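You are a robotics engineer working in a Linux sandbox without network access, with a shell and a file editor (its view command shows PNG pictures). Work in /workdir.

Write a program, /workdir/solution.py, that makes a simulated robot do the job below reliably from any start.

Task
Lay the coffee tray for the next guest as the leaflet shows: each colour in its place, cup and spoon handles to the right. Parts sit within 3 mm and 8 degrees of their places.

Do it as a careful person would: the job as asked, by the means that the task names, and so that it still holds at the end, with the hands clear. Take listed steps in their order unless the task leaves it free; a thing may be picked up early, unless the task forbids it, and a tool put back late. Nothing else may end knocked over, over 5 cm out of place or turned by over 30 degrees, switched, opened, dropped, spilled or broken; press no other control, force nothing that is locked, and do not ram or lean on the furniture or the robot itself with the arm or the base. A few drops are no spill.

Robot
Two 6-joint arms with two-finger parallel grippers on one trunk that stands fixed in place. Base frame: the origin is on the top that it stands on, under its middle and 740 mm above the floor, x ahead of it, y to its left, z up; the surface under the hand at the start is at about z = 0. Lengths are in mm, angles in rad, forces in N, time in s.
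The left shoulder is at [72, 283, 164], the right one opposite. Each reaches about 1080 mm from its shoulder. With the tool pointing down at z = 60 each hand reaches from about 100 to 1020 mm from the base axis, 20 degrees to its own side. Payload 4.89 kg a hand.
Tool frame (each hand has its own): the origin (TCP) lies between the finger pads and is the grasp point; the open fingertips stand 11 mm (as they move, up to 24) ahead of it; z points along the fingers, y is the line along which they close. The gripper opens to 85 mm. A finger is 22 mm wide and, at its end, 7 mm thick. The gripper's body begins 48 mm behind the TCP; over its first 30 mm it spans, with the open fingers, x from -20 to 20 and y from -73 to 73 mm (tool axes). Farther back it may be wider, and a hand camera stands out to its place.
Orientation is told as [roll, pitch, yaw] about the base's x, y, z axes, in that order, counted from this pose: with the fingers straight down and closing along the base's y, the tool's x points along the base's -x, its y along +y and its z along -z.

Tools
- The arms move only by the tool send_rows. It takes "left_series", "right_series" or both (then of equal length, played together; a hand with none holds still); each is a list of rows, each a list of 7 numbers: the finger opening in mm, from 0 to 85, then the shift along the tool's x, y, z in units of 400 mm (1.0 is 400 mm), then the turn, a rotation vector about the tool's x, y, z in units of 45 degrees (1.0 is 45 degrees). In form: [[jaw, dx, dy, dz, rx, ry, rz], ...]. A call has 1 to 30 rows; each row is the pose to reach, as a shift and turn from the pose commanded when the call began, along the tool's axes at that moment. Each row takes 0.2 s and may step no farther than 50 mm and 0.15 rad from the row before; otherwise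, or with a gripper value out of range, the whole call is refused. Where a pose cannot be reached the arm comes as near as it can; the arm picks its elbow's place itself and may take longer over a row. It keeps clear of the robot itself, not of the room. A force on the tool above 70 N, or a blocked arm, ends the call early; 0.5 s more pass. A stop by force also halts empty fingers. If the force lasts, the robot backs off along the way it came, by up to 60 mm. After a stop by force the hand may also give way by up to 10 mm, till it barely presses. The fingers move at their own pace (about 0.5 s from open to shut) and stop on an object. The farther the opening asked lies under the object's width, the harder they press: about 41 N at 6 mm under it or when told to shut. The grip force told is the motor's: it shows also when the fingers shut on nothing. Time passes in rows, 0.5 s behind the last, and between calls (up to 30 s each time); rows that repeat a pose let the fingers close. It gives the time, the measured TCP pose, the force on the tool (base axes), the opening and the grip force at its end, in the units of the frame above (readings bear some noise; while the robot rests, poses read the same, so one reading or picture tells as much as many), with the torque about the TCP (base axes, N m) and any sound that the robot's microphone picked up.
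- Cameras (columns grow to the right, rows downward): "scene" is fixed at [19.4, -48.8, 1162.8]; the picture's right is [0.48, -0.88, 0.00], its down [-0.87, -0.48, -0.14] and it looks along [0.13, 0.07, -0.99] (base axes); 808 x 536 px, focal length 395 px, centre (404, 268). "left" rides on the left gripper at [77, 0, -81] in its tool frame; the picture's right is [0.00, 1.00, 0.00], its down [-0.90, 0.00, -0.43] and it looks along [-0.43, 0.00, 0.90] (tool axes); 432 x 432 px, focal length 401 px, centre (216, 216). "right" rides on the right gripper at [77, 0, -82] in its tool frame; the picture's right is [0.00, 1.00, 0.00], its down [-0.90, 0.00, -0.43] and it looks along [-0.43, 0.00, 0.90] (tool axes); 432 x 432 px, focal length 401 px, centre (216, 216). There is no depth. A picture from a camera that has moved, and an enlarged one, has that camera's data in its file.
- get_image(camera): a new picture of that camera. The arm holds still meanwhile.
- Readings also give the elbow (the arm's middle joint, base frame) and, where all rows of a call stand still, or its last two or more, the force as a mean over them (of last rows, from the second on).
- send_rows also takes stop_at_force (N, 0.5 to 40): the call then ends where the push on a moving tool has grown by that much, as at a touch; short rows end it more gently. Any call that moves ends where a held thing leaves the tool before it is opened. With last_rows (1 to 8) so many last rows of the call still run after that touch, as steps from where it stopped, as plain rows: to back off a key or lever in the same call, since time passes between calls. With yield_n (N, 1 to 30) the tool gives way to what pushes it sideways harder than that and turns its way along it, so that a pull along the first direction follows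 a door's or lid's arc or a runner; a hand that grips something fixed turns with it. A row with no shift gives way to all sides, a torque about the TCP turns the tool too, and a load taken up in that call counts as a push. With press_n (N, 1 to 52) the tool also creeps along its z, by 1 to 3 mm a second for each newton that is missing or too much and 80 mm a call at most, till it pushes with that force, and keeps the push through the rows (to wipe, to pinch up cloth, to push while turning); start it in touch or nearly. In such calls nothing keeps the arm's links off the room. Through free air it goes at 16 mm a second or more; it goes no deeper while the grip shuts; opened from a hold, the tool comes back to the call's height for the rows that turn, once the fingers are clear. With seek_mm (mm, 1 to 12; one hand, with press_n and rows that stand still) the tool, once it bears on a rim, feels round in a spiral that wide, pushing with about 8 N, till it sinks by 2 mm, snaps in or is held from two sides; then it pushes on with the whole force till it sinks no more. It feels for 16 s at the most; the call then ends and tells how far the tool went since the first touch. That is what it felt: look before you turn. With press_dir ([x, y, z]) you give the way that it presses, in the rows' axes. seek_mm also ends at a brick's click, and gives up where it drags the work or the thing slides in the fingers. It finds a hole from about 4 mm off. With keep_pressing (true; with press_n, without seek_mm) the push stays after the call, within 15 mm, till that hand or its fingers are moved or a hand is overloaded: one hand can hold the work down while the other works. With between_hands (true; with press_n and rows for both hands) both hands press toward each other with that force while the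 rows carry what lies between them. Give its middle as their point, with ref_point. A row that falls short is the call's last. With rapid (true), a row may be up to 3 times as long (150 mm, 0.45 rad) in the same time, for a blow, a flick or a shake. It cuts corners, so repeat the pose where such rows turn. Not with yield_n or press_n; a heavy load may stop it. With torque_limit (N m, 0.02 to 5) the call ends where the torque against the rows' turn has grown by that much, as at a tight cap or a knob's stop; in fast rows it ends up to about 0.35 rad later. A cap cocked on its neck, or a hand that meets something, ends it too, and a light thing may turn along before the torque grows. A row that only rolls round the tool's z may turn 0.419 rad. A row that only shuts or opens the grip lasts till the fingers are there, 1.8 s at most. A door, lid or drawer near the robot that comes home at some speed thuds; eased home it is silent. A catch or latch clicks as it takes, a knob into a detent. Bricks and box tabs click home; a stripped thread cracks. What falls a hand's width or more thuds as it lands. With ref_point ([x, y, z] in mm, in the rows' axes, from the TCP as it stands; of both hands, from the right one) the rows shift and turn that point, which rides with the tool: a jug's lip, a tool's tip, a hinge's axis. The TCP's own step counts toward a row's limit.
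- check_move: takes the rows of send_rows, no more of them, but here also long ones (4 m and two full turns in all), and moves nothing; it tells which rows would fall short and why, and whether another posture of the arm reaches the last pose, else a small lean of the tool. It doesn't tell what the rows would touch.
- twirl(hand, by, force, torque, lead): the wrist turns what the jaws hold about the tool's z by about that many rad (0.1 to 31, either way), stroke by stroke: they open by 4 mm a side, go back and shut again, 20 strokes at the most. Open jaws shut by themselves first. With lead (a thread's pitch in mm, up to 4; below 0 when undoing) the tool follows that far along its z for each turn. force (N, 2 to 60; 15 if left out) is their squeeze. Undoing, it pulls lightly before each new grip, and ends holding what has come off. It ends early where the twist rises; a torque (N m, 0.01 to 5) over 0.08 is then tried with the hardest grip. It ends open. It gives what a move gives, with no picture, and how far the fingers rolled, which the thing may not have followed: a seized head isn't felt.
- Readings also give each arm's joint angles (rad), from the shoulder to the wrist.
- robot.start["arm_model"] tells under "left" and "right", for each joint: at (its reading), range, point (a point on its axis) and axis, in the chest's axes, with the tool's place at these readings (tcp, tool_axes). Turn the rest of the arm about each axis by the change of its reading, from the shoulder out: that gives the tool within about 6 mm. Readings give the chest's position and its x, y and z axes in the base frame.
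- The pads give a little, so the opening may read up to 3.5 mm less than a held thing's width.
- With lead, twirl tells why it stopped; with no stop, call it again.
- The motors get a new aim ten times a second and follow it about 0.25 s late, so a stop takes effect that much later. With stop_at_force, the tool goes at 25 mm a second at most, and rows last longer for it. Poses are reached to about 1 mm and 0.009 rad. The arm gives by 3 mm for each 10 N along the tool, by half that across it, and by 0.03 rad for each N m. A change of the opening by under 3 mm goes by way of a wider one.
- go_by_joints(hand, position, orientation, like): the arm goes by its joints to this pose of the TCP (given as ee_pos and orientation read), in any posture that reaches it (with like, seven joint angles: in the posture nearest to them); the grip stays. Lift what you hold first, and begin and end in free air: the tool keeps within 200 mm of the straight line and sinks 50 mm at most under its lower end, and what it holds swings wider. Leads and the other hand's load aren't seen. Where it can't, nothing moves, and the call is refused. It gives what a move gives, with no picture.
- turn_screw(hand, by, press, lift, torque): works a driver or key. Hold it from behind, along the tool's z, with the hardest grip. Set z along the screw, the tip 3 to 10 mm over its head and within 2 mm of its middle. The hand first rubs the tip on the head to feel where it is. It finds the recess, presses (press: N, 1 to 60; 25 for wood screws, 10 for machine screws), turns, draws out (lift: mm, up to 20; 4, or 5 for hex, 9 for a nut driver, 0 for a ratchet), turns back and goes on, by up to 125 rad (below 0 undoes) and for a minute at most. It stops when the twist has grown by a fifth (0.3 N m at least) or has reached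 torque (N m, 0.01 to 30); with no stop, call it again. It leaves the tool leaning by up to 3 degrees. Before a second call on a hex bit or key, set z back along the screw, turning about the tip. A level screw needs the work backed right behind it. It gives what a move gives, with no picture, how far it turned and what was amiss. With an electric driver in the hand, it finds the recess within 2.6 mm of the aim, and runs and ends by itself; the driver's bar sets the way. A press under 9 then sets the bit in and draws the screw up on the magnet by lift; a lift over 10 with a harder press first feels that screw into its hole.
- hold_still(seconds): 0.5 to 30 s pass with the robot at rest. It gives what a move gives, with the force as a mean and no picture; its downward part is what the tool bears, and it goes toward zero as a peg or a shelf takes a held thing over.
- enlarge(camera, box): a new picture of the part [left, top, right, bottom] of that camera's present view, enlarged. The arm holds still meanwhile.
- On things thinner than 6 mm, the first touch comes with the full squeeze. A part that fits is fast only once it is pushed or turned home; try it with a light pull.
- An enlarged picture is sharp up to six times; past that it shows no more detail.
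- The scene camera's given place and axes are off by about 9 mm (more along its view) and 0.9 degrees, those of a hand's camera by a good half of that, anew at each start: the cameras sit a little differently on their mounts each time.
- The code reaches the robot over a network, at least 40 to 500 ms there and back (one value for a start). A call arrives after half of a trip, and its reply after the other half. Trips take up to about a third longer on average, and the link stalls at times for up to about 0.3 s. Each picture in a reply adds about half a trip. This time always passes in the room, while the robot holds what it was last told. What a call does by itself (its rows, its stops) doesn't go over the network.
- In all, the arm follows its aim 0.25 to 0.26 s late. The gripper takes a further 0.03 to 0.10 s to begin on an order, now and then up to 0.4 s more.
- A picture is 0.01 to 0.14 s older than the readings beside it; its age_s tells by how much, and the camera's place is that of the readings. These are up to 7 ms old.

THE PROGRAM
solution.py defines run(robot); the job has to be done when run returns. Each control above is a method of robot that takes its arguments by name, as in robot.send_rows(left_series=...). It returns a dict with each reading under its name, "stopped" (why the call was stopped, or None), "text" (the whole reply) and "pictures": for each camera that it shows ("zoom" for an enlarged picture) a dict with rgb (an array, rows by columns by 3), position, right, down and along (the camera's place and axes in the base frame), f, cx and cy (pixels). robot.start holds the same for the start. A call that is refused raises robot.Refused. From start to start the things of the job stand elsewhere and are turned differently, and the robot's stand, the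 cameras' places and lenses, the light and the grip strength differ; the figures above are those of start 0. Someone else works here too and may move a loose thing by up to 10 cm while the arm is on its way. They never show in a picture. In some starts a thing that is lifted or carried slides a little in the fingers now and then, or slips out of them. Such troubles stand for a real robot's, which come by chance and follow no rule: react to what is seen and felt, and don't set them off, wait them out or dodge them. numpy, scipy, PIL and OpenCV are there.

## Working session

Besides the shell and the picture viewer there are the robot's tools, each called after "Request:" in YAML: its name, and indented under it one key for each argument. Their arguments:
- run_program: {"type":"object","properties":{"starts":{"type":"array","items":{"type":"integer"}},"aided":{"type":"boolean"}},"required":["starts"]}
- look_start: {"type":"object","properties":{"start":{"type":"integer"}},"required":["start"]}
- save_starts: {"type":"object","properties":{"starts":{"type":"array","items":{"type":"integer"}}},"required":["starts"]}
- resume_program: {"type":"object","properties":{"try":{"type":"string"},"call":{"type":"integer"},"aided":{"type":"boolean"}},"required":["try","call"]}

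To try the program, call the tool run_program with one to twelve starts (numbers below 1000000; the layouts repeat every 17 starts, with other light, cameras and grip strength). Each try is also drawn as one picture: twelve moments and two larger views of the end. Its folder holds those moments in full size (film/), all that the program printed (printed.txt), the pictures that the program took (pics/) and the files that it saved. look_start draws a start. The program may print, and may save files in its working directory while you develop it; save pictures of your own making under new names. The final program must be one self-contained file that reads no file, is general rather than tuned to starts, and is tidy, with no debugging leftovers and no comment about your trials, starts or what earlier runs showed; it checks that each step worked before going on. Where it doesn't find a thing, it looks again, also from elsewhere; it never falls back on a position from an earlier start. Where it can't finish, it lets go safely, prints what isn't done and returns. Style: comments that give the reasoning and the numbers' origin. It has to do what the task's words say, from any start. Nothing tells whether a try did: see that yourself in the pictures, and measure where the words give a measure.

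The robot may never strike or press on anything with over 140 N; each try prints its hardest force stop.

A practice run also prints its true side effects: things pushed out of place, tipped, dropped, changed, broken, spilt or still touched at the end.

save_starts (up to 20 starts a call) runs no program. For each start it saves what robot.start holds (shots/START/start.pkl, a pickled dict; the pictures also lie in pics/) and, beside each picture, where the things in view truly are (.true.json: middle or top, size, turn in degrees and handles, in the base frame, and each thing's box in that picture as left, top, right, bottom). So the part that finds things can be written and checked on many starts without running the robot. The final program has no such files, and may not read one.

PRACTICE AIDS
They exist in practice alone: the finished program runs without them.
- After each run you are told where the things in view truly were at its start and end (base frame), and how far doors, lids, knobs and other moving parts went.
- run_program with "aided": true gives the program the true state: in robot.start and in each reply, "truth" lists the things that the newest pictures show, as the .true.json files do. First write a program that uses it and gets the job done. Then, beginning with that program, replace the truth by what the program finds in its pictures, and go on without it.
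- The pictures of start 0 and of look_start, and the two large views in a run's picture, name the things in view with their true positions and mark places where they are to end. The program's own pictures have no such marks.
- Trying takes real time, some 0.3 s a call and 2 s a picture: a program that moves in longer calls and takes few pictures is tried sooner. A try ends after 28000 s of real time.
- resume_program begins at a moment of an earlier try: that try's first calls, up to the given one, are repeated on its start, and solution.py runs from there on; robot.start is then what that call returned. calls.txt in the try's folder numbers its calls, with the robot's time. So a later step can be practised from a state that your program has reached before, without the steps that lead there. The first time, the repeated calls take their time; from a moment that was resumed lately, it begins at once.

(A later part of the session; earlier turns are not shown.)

```bash
cd /workdir && ls && wc -l src/* && cat build.sh && cat src/a_head.py src/b_things.py
```

```text
a.out
b.out
ba.npy
ba.py
build.sh
core.py
dv.py
ed.py
leaf.py
mont.py
pics
prof.py
prof2.py
runs
shots
solution.py
src
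src_old
start0
t1.py
t10.py
t11.py
t12.py
t13.py
t14.py
t15.py
t16.py
t17.py
t18.py
t19.py
t2.py
t20.py
t21.py
t22.py
t23.py
t3.py
t4.py
t5.out
t5.py
t6.py
t7.py
t8.py
t9.py
v
vis.py
x2.py
x3.py
x4.py
xlib.py
  126 src/a_head.py
  141 src/b_things.py
  390 src/c_vision.py
  313 src/d_arm.py
  592 src/e_job.py
  123 src/e_job0.py
   77 src/z_dev.py
 1762 total
cd /workdir
cat src/a_head.py src/b_things.py src/c_vision.py src/d_arm.py src/e_job.py src/z_dev.py > core.py
cp core.py solution.py
python3 -c "import core"
if [ -n "$1" ]; then python3 -c "
import pickle,base64
L=pickle.load(open('$1/log.pkl','rb'))
open('solution.py','a').write('_RESUME=(%d,%r)\\n'%($2,base64.b64encode(L['states'][$2])))"; fi
"""Lay the coffee tray as its leaflet shows.

The hand cameras do all the measuring. The program
  1. finds the tray and, on its pattern of seats, calibrates each hand camera's mount,
  2. reads from the leaflet's "FROM ABOVE" panel which colour goes where,
  3. surveys the table for the parts,
  4. lays them in the leaflet's order: a close look, the grip, a look at how the part sits in
     the fingers, a guarded descent, and a look at the result,
  5. checks the whole tray once more and moves the hands clear.

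Lengths are in mm, angles in rad, and poses are 4 x 4 matrices in the base frame.
"""
import itertools
from dataclasses import dataclass, field

import cv2
import numpy as np
from scipy import ndimage
from scipy.optimize import linear_sum_assignment
from scipy.spatial.transform import Rotation

inv = np.linalg.inv
norm = np.linalg.norm


class Mishap(Exception):
    """A step did not go as planned; the caller may look again and retry."""


class NotFound(Mishap):
    """All the looking that could be done has been done."""


# ---------------------------------------------------------------------------------- geometry

def frame(position=(0, 0, 0), yaw=0.0, pitch=0.0, roll=0.0):
    (cr, cp, cy), (sr, sp, sy) = np.cos([roll, pitch, yaw]), np.sin([roll, pitch, yaw])
    return np.array([[cy * cp, cy * sp * sr - sy * cr, cy * sp * cr + sy * sr, position[0]],
                     [sy * cp, sy * sp * sr + cy * cr, sy * sp * cr - cy * sr, position[1]],
                     [-sp, cp * sr, cp * cr, position[2]],
                     [0, 0, 0, 1]])


# The tool's axes when its orientation reads [0, 0, 0].
FINGERS_DOWN = np.diag([-1.0, 1.0, -1.0, 1.0])


def tool_frame(position, yaw=0.0, pitch=0.0, roll=0.0):
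    return frame(position, yaw, pitch, roll) @ FINGERS_DOWN


def angles(pose):
    """Yaw, pitch and roll, as frame() takes them."""
    return np.array([np.arctan2(pose[1, 0], pose[0, 0]), np.arcsin(np.clip(-pose[2, 0], -1, 1)),
                     np.arctan2(pose[2, 1], pose[2, 2])])


def rotvec(pose):
    return Rotation.from_matrix(pose[:3, :3]).as_rotvec()


def apply(pose, points):
    return np.asarray(points, float) @ pose[:3, :3].T + pose[:3, 3]


def shifted(pose, shift):
    return frame(shift) @ pose


def above(pose, height):
    return shifted(pose, (0, 0, height))


def between(start, end, share):
    pose = shifted(start, share * (end[:3, 3] - start[:3, 3]))
    pose[:3, :3] = start[:3, :3] @ Rotation.from_rotvec(share * rotvec(inv(start) @ end)).as_matrix()
    return pose


def distance(first, second):
    """How far two poses differ; a turn counts as it moves a point 100 mm out."""
    return np.hypot(norm(first[:3, 3] - second[:3, 3]), 100 * norm(rotvec(inv(first) @ second)))


def tilt_of(pose):
    return np.arccos(np.clip(pose[2, 2], -1, 1))


def wrap(angle):
    return (angle + np.pi) % (2 * np.pi) - np.pi


def unit(vectors):
    return vectors / np.maximum(norm(vectors, axis=-1, keepdims=True), 1e-9)


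def ring(radius, z, centre=(0, 0), count=48):
    turn = np.arange(count) * 2 * np.pi / count
    return np.c_[centre[0] + radius * np.cos(turn), centre[1] + radius * np.sin(turn),
                 np.full(count, float(z))]


def lathe(*profile):
    return np.vstack([ring(radius, z) for radius, z in profile])


def oblong(half_x, half_y, z, centre=(0, 0)):
    return np.array([[centre[0] + sx * half_x, centre[1] + sy * half_y, z]
                     for sx, sy in ((1, 1), (-1, 1), (-1, -1), (1, -1))], float)


def block(half_x, half_y, bottom, top, centre=(0, 0)):
    return np.vstack([oblong(half_x, half_y, z, centre) for z in (bottom, top)])


def rounded(half_x, half_y, top, radius):
    """A block whose edges are rounded."""
    corners = block(half_x - radius, half_y - radius, radius, top - radius)
    ways = unit(np.array(list(itertools.product((0, 1), repeat=3))[1:], float))
    return np.vstack([corner + radius * ways * np.sign(corner - (0, 0, top / 2)) for corner in corners])


def grid(xs, ys, z=0.0):
    return np.array([[x, y, z] for x in xs for y in ys], float)


# ------------------------------------------------------------------- the things and their sizes
# Sizes were triangulated from calibrated close-ups of the things themselves.

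@dataclass(eq=False)
class Shape:
    """What a camera sees of a thing, in its own frame (origin under its middle, z up)."""
    hulls: list                                 # convex pieces; their union gives the silhouette
    faces: list = field(default_factory=list)   # outlines on its upper side
    holes: list = field(default_factory=list)   # the same, with the thing outside them
    pale: bool = False      # the faces are known to be paler than all around them


# The tray's frame: origin on the table under its middle, x away from the guest, y to the left.
TRAY_HALF = (115.0, 185.0)
TRAY_TOP, SEAT_FLOOR, TRAY_RIM, HOLDER_TOP, RAIL_TOP, PEG_TOP = 18.0, 9.5, 24.0, 36.5, 26.5, 32.1
SLOTS = [(82.0, y) for y in (128.0, 56.0, -16.0)]
SLOT_HALF, HOLDER_HALF = (5.25, 29.1), (13.0, 112.0)
CAPSULE_SEATS = [(12.0, y) for y in (140.0, 88.0, 36.0, -16.0)]
MILK_SEATS = [(-3.0, -85.0), (-3.0, -140.0)]
POT_SEAT = (66.0, -125.0)
CUP_SEATS = [(-62.0, 130.0), (-62.0, 35.0)]
SPOON_LANES = [(-52.2, -107.4), (-85.2, -107.4)]
RAILS, RAIL_HALF = [(-68.7, -89.0), (-68.7, -146.0)], (30.3, 2.8)
PEGS = [(x + side * 8.3, y) for x, _ in SPOON_LANES for _, y in RAILS for side in (-1, 1)]
RECESSES = ([(seat, 19.1) for seat in CAPSULE_SEATS] + [(seat, 15.3) for seat in MILK_SEATS]
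            + [(seat, 24.8) for seat in CUP_SEATS] + [(POT_SEAT, 25.7)])
TRAY = Shape([], [ring(radius, (TRAY_TOP + SEAT_FLOOR) / 2, seat) for seat, radius in RECESSES]
             + [oblong(*SLOT_HALF, HOLDER_TOP, slot) for slot in SLOTS]
             + [oblong(*RAIL_HALF, RAIL_TOP, rail) for rail in RAILS]
             + [oblong(*HOLDER_HALF, HOLDER_TOP, SLOTS[1]), oblong(*TRAY_HALF, TRAY_RIM)])
TRAY_BLOCKS = ([block(*TRAY_HALF, 0, TRAY_TOP), block(*HOLDER_HALF, 0, HOLDER_TOP, SLOTS[1])]
               + [block(*RAIL_HALF, 0, PEG_TOP, rail) for rail in RAILS]
               + [block(2, TRAY_HALF[1], 0, TRAY_RIM, (s * (TRAY_HALF[0] - 2), 0)) for s in (-1, 1)]
               + [block(TRAY_HALF[0], 2, 0, TRAY_RIM, (0, s * (TRAY_HALF[1] - 2))) for s in (-1, 1)])

# The leaflet's frame: origin under the middle of its lower edge, axes as the tray's. It is an A3
# sheet that leans back on a stand, and its panel shows the tray at a scale of 0.3.
SHEET_HALF, SHEET_TOP, SHEET_LEAN, STAND_DEPTH = 210.0, 265.0, np.radians(60), 193.0
PANEL = frame(pitch=-SHEET_LEAN) @ frame((49.0, -100.8, 0)) @ np.diag([0.3, 0.3, 0.3, 1])
LEAFLET = Shape([], [apply(PANEL, outline) for outline in
                     [oblong(*TRAY_HALF, 0), oblong(*HOLDER_HALF, 0, SLOTS[1]),
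                      ring(25.5, 0, POT_SEAT)] + [ring(18.5, 0, seat) for seat in MILK_SEATS]
                     + [ring(23.5, 0, seat) for seat in CUP_SEATS]])

# The job's stretch of table in the tray's frame. The wall is at its back, and other people's
# things stand beyond its ends.
AREA_X, AREA_Y = (-340.0, 385.0), (-540.0, 500.0)


def tip_lead(opening):
    """How far the fingertips stand ahead of the TCP: 10.7 mm open, 24.6 mm shut, on a 57 mm link."""
    return 10.7 + 0.985 * (np.sqrt(57.15 ** 2 - (opening / 2 - 4.9) ** 2) - 43.04)


@dataclass(eq=False)
class Grip:
    pose: np.ndarray    # of the tool, in the part's frame
    width: float
    cost: float


def grips(width, lowest, depth, yaws=(0,), x=0.0, cost=0.0):
    """Grips with the tool upright, or leaning about the line along which it closes.

    The lower corner of the 22 mm wide fingertips stays at the height `lowest`, and the part's
    axis crosses the pads `depth` behind their tips.
    """
    found = []
    for yaw, lean, side in itertools.product(yaws, np.radians([0, 15, 30, 45, 60, 70]), (1, -1)):
        if lean or side > 0:
            height = lowest + depth * np.cos(lean) + 11 * np.sin(lean)
            crossing = tool_frame((x, 0, height), yaw, side * lean)
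            found.append(Grip(crossing @ frame((0, 0, depth - tip_lead(width))), width,
                              cost + 12 * lean))
    return found


@dataclass(eq=False)
class Kind:
    """One kind of part. A handle, or a packet's width, lies along its x axis."""
    name: str
    shape: Shape
    patch: np.ndarray       # points that show its colour from above
    tint: tuple             # that colour, see tint(); None where the leaflet has to tell
    grips: list             # all keep the fingertips 2.5 mm or more over the tray
    floor: float            # height of its underside when laid
    brim: float             # height of the edge that it passes on its way in
    round: bool = True
    stand: list = field(default_factory=list)   # blocks of the stand on which it waits
    sunk: float = 0.0       # how much of it that stand hides

    def __post_init__(self):
        self.points = np.vstack([hull[::max(1, len(hull) // 16)] for hull in self.shape.hulls])
        self.middle = (self.points.min(0) + self.points.max(0)) / 2


BOTH_WAYS = np.array([0, np.pi])
TEAL = (-0.75, -0.1, -0.45)
SPOON_BOWL = ring(1, 0) * (14.0, 9.6, 0) + (-38.8, 0, 5.0)

PACKET = Kind("tea packet", Shape([rounded(28, 4.5, 65.8, 2)], [oblong(27.4, 4.5, 65.2)]),
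              grid(np.arange(-24, 25, 4), (-2, 0, 2), 64), None, grips(9, 44, 14, BOTH_WAYS),
              19.0, HOLDER_TOP, round=False, stand=[block(38, 24, -5, 14)], sunk=14.0)
CAPSULE = Kind("capsule", Shape([lathe((18.5, 0), (18.5, 1.2)),
                                 lathe((15.3, 1.2), (12.3, 25), (10.2, 28.6))]),
               lathe((11, 8), (10, 18), (6, 27)), None, grips(28, 11, 8), SEAT_FLOOR, TRAY_TOP)
MILK = Kind("milk pot", Shape([lathe((13, 0), (15.8, 27.3)), lathe((18.8, 27.3), (18.8, 28.6))],
                              [ring(18.8, 28.6)]),
            lathe((11, 28.6), (15, 28.6)), (-0.24, 0.35, 0.3), grips(37.6, 14, 14),
            SEAT_FLOOR, TRAY_TOP)
POT = Kind("sugar pot", Shape([lathe((25, 0), (25, 43.6))], [ring(25, 43.6)], [ring(22.2, 43.6)]),
           ring(23.6, 43.6), TEAL, grips(50, 16, 14), SEAT_FLOOR, TRAY_TOP)
LID = Kind("lid", Shape([lathe((21, 0), (21, 6)), lathe((25.4, 6), (25.4, 8.8)),
                         lathe((7, 8.8), (8.5, 24), (5.8, 26.7))]),
           lathe((11, 8.8), (16, 8.8), (21, 8.8)), TEAL, grips(17, 11.5, 11),
           SEAT_FLOOR + 43.6 - 6, SEAT_FLOOR + 43.6)
CUP = Kind("cup", Shape([lathe((23.5, 0), (27.4, 13), (27.4, 55.7)),
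                         block(11.2, 3.2, 19.3, 50.7, (38.2, 0))],
                        [ring(27.4, 55.7)], [ring(24.2, 55.7)]),
           ring(25.8, 55.7), (0.06, 0.02, 0.3),
           [grip for askew in (0, 0.35, -0.35, 0.7, -0.7)
            for grip in grips(54.8, 28, 13, BOTH_WAYS + askew, cost=8 * abs(askew))],
           SEAT_FLOOR, TRAY_TOP, round=False)
# From afar, white china hardly stands out from the grey table but for its lit upper faces.
CUP_RIM = Shape([], CUP.shape.faces, CUP.shape.holes, pale=True)
CUP_HANDLE = Shape([], [oblong(9.5, 3.1, 47.5, (37.5, 0))], pale=True)
CUP_TOP = Shape([], CUP_RIM.faces + CUP_HANDLE.faces, CUP_RIM.holes, pale=True)
# The camera sees the spoon's bowl only with the tool turned one way, so the other way costs more.
SPOON = Kind("spoon", Shape([block(38.8, 3.4, 0, 4.0, (13.7, 0)), SPOON_BOWL]),
             grid(np.arange(-20, 50, 2), (0,), 4), (0.05, -0.03, 0.1),
             grips(7, -3.5, 5, x=8) + grips(7, -3.5, 5, (np.pi,), x=8, cost=15),
             RAIL_TOP, PEG_TOP, round=False,
             stand=[block(45, 18, -13, -8, (10, 0))]
             + [block(3, 18, -13, 6, (x, 0)) for x in (-18, 39)])

# The leaflet's steps in their order.
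STEPS = [(PACKET, SLOTS), (CAPSULE, CAPSULE_SEATS), (MILK, MILK_SEATS), (POT, [POT_SEAT]),
         (LID, [POT_SEAT]), (CUP, CUP_SEATS), (SPOON, SPOON_LANES)]
HANDLE_RIGHT = -np.pi / 2
```

```bash
cd /workdir && cat src/d_arm.py
```

```text
# ---------------------------------------------------------------------------------- obstacles

SIDES = ring(1, 0, count=12)


def prism(points, pose):
    """Half-spaces (normal, offset) of an upright twelve-sided prism round a thing's points."""
    points = apply(pose, points)
    normals = np.vstack([SIDES @ frame(yaw=angles(pose)[0])[:3, :3].T, [0, 0, 1]])
    return np.c_[normals, (points @ normals.T).max(0)]


def leaflet_solid(pose, spare=0.0):
    """The leaflet with its stand, as a prism whose front leans back."""
    half = SHEET_HALF + spare
    solid = prism(block(STAND_DEPTH / 2, half, 0, SHEET_TOP, (STAND_DEPTH / 2, 0)), pose)
    front = pose[:3, :3] @ (-np.sin(SHEET_LEAN), 0, np.cos(SHEET_LEAN))
    solid[6] = *front, front @ pose[:3, 3] + 3
    return solid


# The camera mast between the arms, as rods (end, end, radius): foot, clamp plate and pole.
MAST = [((-25, 0, 0), (-25, 0, 60), 56), ((-120, 0, 100), (35, 0, 100), 32),
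        ((-25, 0, 100), (-170, 0, 800), 24)]


def gaps(points, solids, rods):
    """Distance from each point to the nearest solid or rod."""
    nearest = np.full(points.shape[:-1], np.inf)
    for solid in solids:
        nearest = np.minimum(nearest, (points @ solid[:, :3].T - solid[:, 3]).max(-1))
    for start, end, radius in rods:
        line, rays = np.subtract(end, start), points - start
        share = np.clip(rays @ line / (line @ line), 0, 1)
        nearest = np.minimum(nearest, norm(rays - share[..., None] * line, axis=-1) - radius)
    return nearest


def hand_balls(opening):
    """The hand as balls (x, y, z, radius) in the tool's frame; the bulky ones include a margin."""
    half, lead = opening / 2, tip_lead(opening)
    balls = [(83, 0, -93, 30), (50, 0, -100, 20)]                   # camera and bracket
    balls += [(0, 0, z, 48) for z in (-100, -135, -170, -205)]      # gripper body and wrist
    for side in (-1, 1):
        for x in (-7.5, 0, 7.5):
            balls += [(x, side * (half + r), lead - back, r)
                      for back, r in ((3.5, 3.5), (10, 4), (18, 4.5), (27, 5.5))]
        balls += [(x, side * (half + 12), lead - 41, 12) for x in (-5, 5)]
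        balls += [(0, side * y, -62, 24) for y in (12, half + 10)]
    return np.array(balls, float)


# --------------------------------------------------------------------------------------- arms

class Arm:
    """One arm with its gripper and camera."""

    def __init__(self, robot, name):
        self.robot, self.name = robot, name
        self._read(robot.start)
        self.aim = self.pose            # the pose now commanded, as far as it is known
        self.doubt = 4.0                # the variance of that, in mm^2
        self.opening = 85.0             # as last asked for
        self.mount = np.eye(4)          # the camera's true pose in its given frame
        self.tray = None                # the tray's pose, once this arm is calibrated on it
        self.white = None               # the table's colour to this camera
        self.load = np.zeros((0, 4))    # balls round what the hand holds
        self.lens = inv(self.pose) @ camera_frame(robot.start["pictures"][name])

        model = robot.start["arm_model"][name]
        joints = np.array(model["point"]) + robot.start["chest position"]
        across = np.array(model["axis"][1])
        self.base = joints[0]
        self.offsets = (joints - self.base) @ across        # of each joint from the arm's plane
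        in_plane = joints - np.outer(self.offsets, across)
        self.upper, self.fore = norm(np.diff(in_plane[2:5], axis=0), axis=1)
        wrist_axis = np.array(model["axis"][5])
        self.wrist = abs((joints[6] - joints[5]) @ wrist_axis)
        tip = np.array(model["tcp"]) + robot.start["chest position"] - joints[5]
        self.hand = abs(tip @ self.pose[:3, 2])
        self.ranges = np.array(model["range"])
        self.outward = np.sign(self.base[1])

    def _read(self, reading):
        roll, pitch, yaw = reading[self.name + "_orientation"]
        self.pose = tool_frame(reading[self.name + "_ee_pos"], yaw, pitch, roll)
        self.width = reading[self.name + "_grip_width"]

    def posture(self, pose):
        """(joint places, heading of the hand) with the elbow up, or None if out of reach.

        The heading is the hand's yaw counted without wrapping, as the last joint has to turn.
        """
        pointing = pose[:3, 2]
        wrist3 = pose[:3, 3] - self.hand * pointing
        out = wrist3 - self.base
        if np.hypot(*out[:2]) < abs(self.offsets[6]) + 25:
            return None
        azimuth = np.arctan2(out[1], out[0]) - np.arcsin(self.offsets[6] / np.hypot(*out[:2]))
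        ahead = np.array([np.cos(azimuth), np.sin(azimuth), 0])
        across = np.array([-ahead[1], ahead[0], 0])
        link = unit(np.cross(pointing, across))
        wrist2 = wrist3 - self.wrist * link
        far, high = (wrist2 - self.base) @ ahead, wrist2[2] - self.base[2]
        bend = np.arccos(np.clip((far ** 2 + high ** 2 - self.upper ** 2 - self.fore ** 2)
                                 / (2 * self.upper * self.fore), -1, 1))
        lift = np.arctan2(far, high) - np.arctan2(self.fore * np.sin(bend),
                                                  self.upper + self.fore * np.cos(bend))
        twist = np.arctan2(pose[:3, 0] @ np.cross(pointing, link), -pose[:3, 0] @ link)
        # Keep off the joints' stops, the stretched elbow and the wrist's singular pose.
        if not (abs(azimuth) < self.ranges[0, 1] - 0.3 and abs(twist) < self.ranges[6, 1] - 0.1
                and self.ranges[1, 0] + 0.1 < lift < self.ranges[1, 1] - 0.1
                and 0.3 < bend < self.ranges[3, 1] - 0.11 and abs(pointing @ across) < 0.92):
            return None
        rise = self.upper * (np.sin(lift) * ahead + (0, 0, np.cos(lift)))
        shoulder = self.base + self.offsets[1] * across
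        wrist1 = wrist2 + (self.offsets[4] - self.offsets[5]) * across
        places = np.array([shoulder, shoulder + rise, self.base + self.offsets[3] * across + rise,
                           wrist1, wrist2, wrist3])
        yaw = angles(pose @ FINGERS_DOWN)[0]
        return places, yaw + 2 * np.pi * np.round((azimuth + twist - yaw) / (2 * np.pi))

    def rods(self, places, whole=False):
        """The base and upper arm as rods; with whole, the rest of the arm too."""
        shoulder, elbow, elbow_in, wrist1, wrist2, wrist3 = places
        rods = [(self.base * (1, 1, 0), self.base, 76), (self.base, shoulder, 68),
                (shoulder, elbow, 58)]
        if whole:
            rods += [(elbow, elbow_in, 68), (elbow_in, wrist1, 50), (wrist1, wrist2, 56),
                     (wrist2, wrist3, 56), (wrist3, self.pose[:3, 3], 105)]
        return rods

    def send(self, poses, **options):
        """Play poses as rows; returns why the call was stopped, or None."""
        rows = [[self.opening, *(step[:3, 3] / 400), *(rotvec(step) / (np.pi / 4))]
                for step in (inv(self.aim) @ pose for pose in poses)]
        try:
            reading = self.robot.send_rows(**{self.name + "_series": rows}, **options)
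        except self.robot.Refused as refusal:
            raise Mishap(refusal) from None
        self._read(reading)
        # Rows count from the commanded pose, which the arm meets only to a millimetre. Over short
        # moves it is averaged from the readings; after a long or broken-off one it starts anew.
        way = distance(self.aim, poses[-1])
        self.doubt += (0.015 * way) ** 2
        if reading["stopped"] or distance(self.pose, poses[-1]) > 3 or "press_n" in options:
            self.aim, self.doubt = self.pose, 0.1
        elif way > 0.3:
            share = self.doubt / (self.doubt + 0.1)
            self.aim, self.doubt = between(poses[-1], self.pose, share), (1 - share) * self.doubt
        else:
            self.aim = poses[-1]
        return reading["stopped"]

    def follow(self, poses):
        """Play a path of any length, and come to rest at its end."""
        poses = list(poses) + [poses[-1]]
        for part in (poses[first:first + 30] for first in range(0, len(poses), 30)):
            stopped = self.send(part)
            if stopped:
                raise Mishap(stopped)
            if distance(self.pose, part[-1]) > 9.5:
                raise Mishap("the %s hand fell short of its goal" % self.name)

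    def line(self, goal, stride, turn=0.1):
        """Rows on the straight way to a nearby pose."""
        count = int(max(norm(goal[:3, 3] - self.aim[:3, 3]) / stride,
                        norm(rotvec(inv(self.aim) @ goal)) / turn)) + 1
        return [between(self.aim, goal, share) for share in np.arange(1, count + 1) / count]

    def glide(self, goal, stride=20.0):
        self.follow(self.line(goal, stride))

    def feel(self, goal, stride):
        """Move to goal, but stop at a touch of 3 N (five times the noise); True if it touched."""
        rows = self.line(goal, stride)
        for first in range(0, len(rows), 30):
            if self.send(rows[first:first + 30], stop_at_force=3):
                return True
        if distance(self.pose, goal) > 6:
            raise Mishap("the %s hand fell short of its goal" % self.name)
        return False

    def set_fingers(self, opening):
        self.opening = float(np.clip(opening, 0, 85))
        stopped = self.send([self.aim] * 2)
        if stopped:
            raise Mishap(stopped)

    def carry(self, kind, held):
        self.load = np.c_[apply(held, kind.points), np.zeros(len(kind.points))]

    def look(self, box=None):
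        if box is None:
            return View(self.robot.get_image(camera=self.name)["pictures"][self.name], self)
        return View(self.robot.enlarge(camera=self.name, box=box)["pictures"]["zoom"], self)

    def enlarge(self, view, point, half):
        """An enlarged picture of so many mm round a point that the present view shows."""
        half = int(np.clip(half / view.pixel_size(point), 36, 200))
        left, top = np.clip(view.project(point).astype(int) - half, 0, view.size - 2 * half).tolist()
        return self.look([left, top, left + 2 * half, top + 2 * half])

    def viewpoint(self, target, distance, yaw, lean):
        """The tool pose whose camera looks at target, leaning so far from straight down."""
        built_in = np.arctan2(-self.lens[0, 2], self.lens[2, 2])
        pose = tool_frame((0, 0, 0), yaw, built_in - lean)
        return shifted(pose, target - apply(pose @ self.lens, (0, 0, distance)))


class Room:
    """What the arms have to keep clear of, and ways round it."""

    def __init__(self, arms):
        self.arms = arms
        self.solids = {}    # by owner, lists of half-space sets

    def rods(self, arm, margin=0.0):
        """The mast and the other arm."""
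        rods = list(MAST)
        for other in self.arms:
            posture = other.posture(other.pose)
            if other is not arm and posture:
                rods += [(start, end, radius + margin * (index > 0)) for index, (start, end, radius)
                         in enumerate(other.rods(posture[0], whole=True))]
        return rods

    def clearance(self, arm, poses, opening, load=None, ignore=()):
        """The least gap at each pose; minus infinity where the arm cannot take it."""
        solids = [solid for owner, group in self.solids.items() if owner not in ignore
                  for solid in group]
        balls = np.vstack([hand_balls(opening), arm.load if load is None else load])
        result = np.full(len(poses), -np.inf)
        reached, bodies, own = [], [], []
        for index, pose in enumerate(poses):
            posture = arm.posture(pose)
            if posture:
                places = posture[0]
                hand = apply(pose, balls[:, :3])
                forearm = np.linspace(places[2], places[3], 6)
                reached.append(index)
                bodies.append(np.vstack([hand, places[1:3], forearm[1:], places[4:]]))
                own.append((gaps(hand, [], arm.rods(places)) - balls[:, 3]).min())
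        if reached:
            bodies, radii = np.array(bodies), np.r_[balls[:, 3], [88] * 2, [58] * 7]
            # The robot keeps a wider berth of its own arms than their size calls for.
            free = np.minimum(gaps(bodies, solids, self.rods(arm, 30)), bodies[..., 2]) - radii
            result[reached] = np.minimum(free.min(1), own)
        return result

    def in_sight(self, arm, pose, points, edge=0.47):
        """Which points the camera would have in its picture, unhidden, with the tool at pose."""
        camera = pose @ arm.lens
        local = apply(inv(camera), points)
        x, y = (local[:, :2] / np.maximum(local[:, 2:], 1)).T
        # The picture spans 0.54 of the depth each way, and the fingers fill its lower corners.
        framed = (abs(x) < edge) & (abs(y) < edge) & ((abs(x) < edge - 0.2) | (y < edge - 0.39))
        posture = arm.posture(pose)
        rods = self.rods(arm) + (arm.rods(posture[0]) if posture else [])
        rays = np.linspace(points[framed], camera[:3, 3], 14)[:-1]
        framed[framed] = gaps(rays, self.solids.get("leaflet", []), rods).min(0) > 5
        return framed

    def route(self, arm, goal):
        """Rows to goal: up as far as need be, across (if need be by a detour), and down."""
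        ends = []
        for pose in (arm.aim, goal):
            posture = arm.posture(pose)
            yaw, pitch, roll = angles(pose @ FINGERS_DOWN)
            ends.append(np.r_[pose[:3, 3], posture[1] if posture else yaw, pitch, roll])
        start, end = ends
        middle, base = (start + end)[:2] / 2, arm.base[:2]
        away = unit(middle - base)
        detours = [[middle + aside] for aside in ((0, 0), 80 * away, (-100, 0), 180 * away, (-200, 0),
                                                  300 * away, (100, 0), (250, 0))]
        # From behind its own base the hand has to come round in an arc.
        bearings = np.linspace(*(np.arctan2(*(key[:2] - base)[::-1]) for key in ends), 5)
        detours += [base + radius * np.c_[np.cos(bearings), np.sin(bearings)] for radius in (200, 300)]
        options = [np.array([start, end])]
        for more, detour, rise in itertools.product((0, 15, 30, 50, 80, 120, 170, 250, 330),
                                                    detours, (1000, 60)):
            keys = np.vstack([start, np.linspace(start, end, len(detour) + 2), end])
            keys[2:-2, :2], keys[2:-2, 2] = detour, max(start[2], end[2]) + more
            keys[[1, -2], 2] = np.minimum(keys[2, 2], keys[[0, -1], 2] + rise)
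            options.append(keys)
        # 15 mm allows for the corners that the lagging arm cuts, and for a load that slides.
        opening = max(arm.opening, arm.width)
        at_ends = self.clearance(arm, [arm.aim, goal], opening)
        options.sort(key=lambda keys: norm(np.diff(keys[:, :3], axis=0), axis=1).sum())
        for needed, keys in itertools.product((15, 7), options):
            needed = min(needed, at_ends[np.isfinite(at_ends)].min(initial=np.inf) - 1)
            if all((self.clearance(arm, self.rows(keys, stride), opening) >= needed).all()
                   for stride in (60, 15)):
                # The added row lets the arm settle before a picture is taken.
                return self.rows(keys, 30 if len(arm.load) else 40) + [goal]
        return None

    @staticmethod
    def rows(keys, stride):
        poses = []
        for start, end in zip(keys, keys[1:]):
            count = int(np.ceil(max(norm((end - start)[:3]) / stride,
                                    abs((end - start)[3:]).sum() / 0.125) - 1e-6))
            poses += [tool_frame(key[:3], *key[3:]) for key in np.linspace(start, end, count + 1)[1:]]
        return poses or [tool_frame(keys[-1][:3], *keys[-1][3:])]

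    def travel(self, arm, goal):
        rows = self.route(arm, goal)
        if rows is None:
            raise Mishap("there is no free way for the %s hand" % arm.name)
        arm.follow(rows)
```

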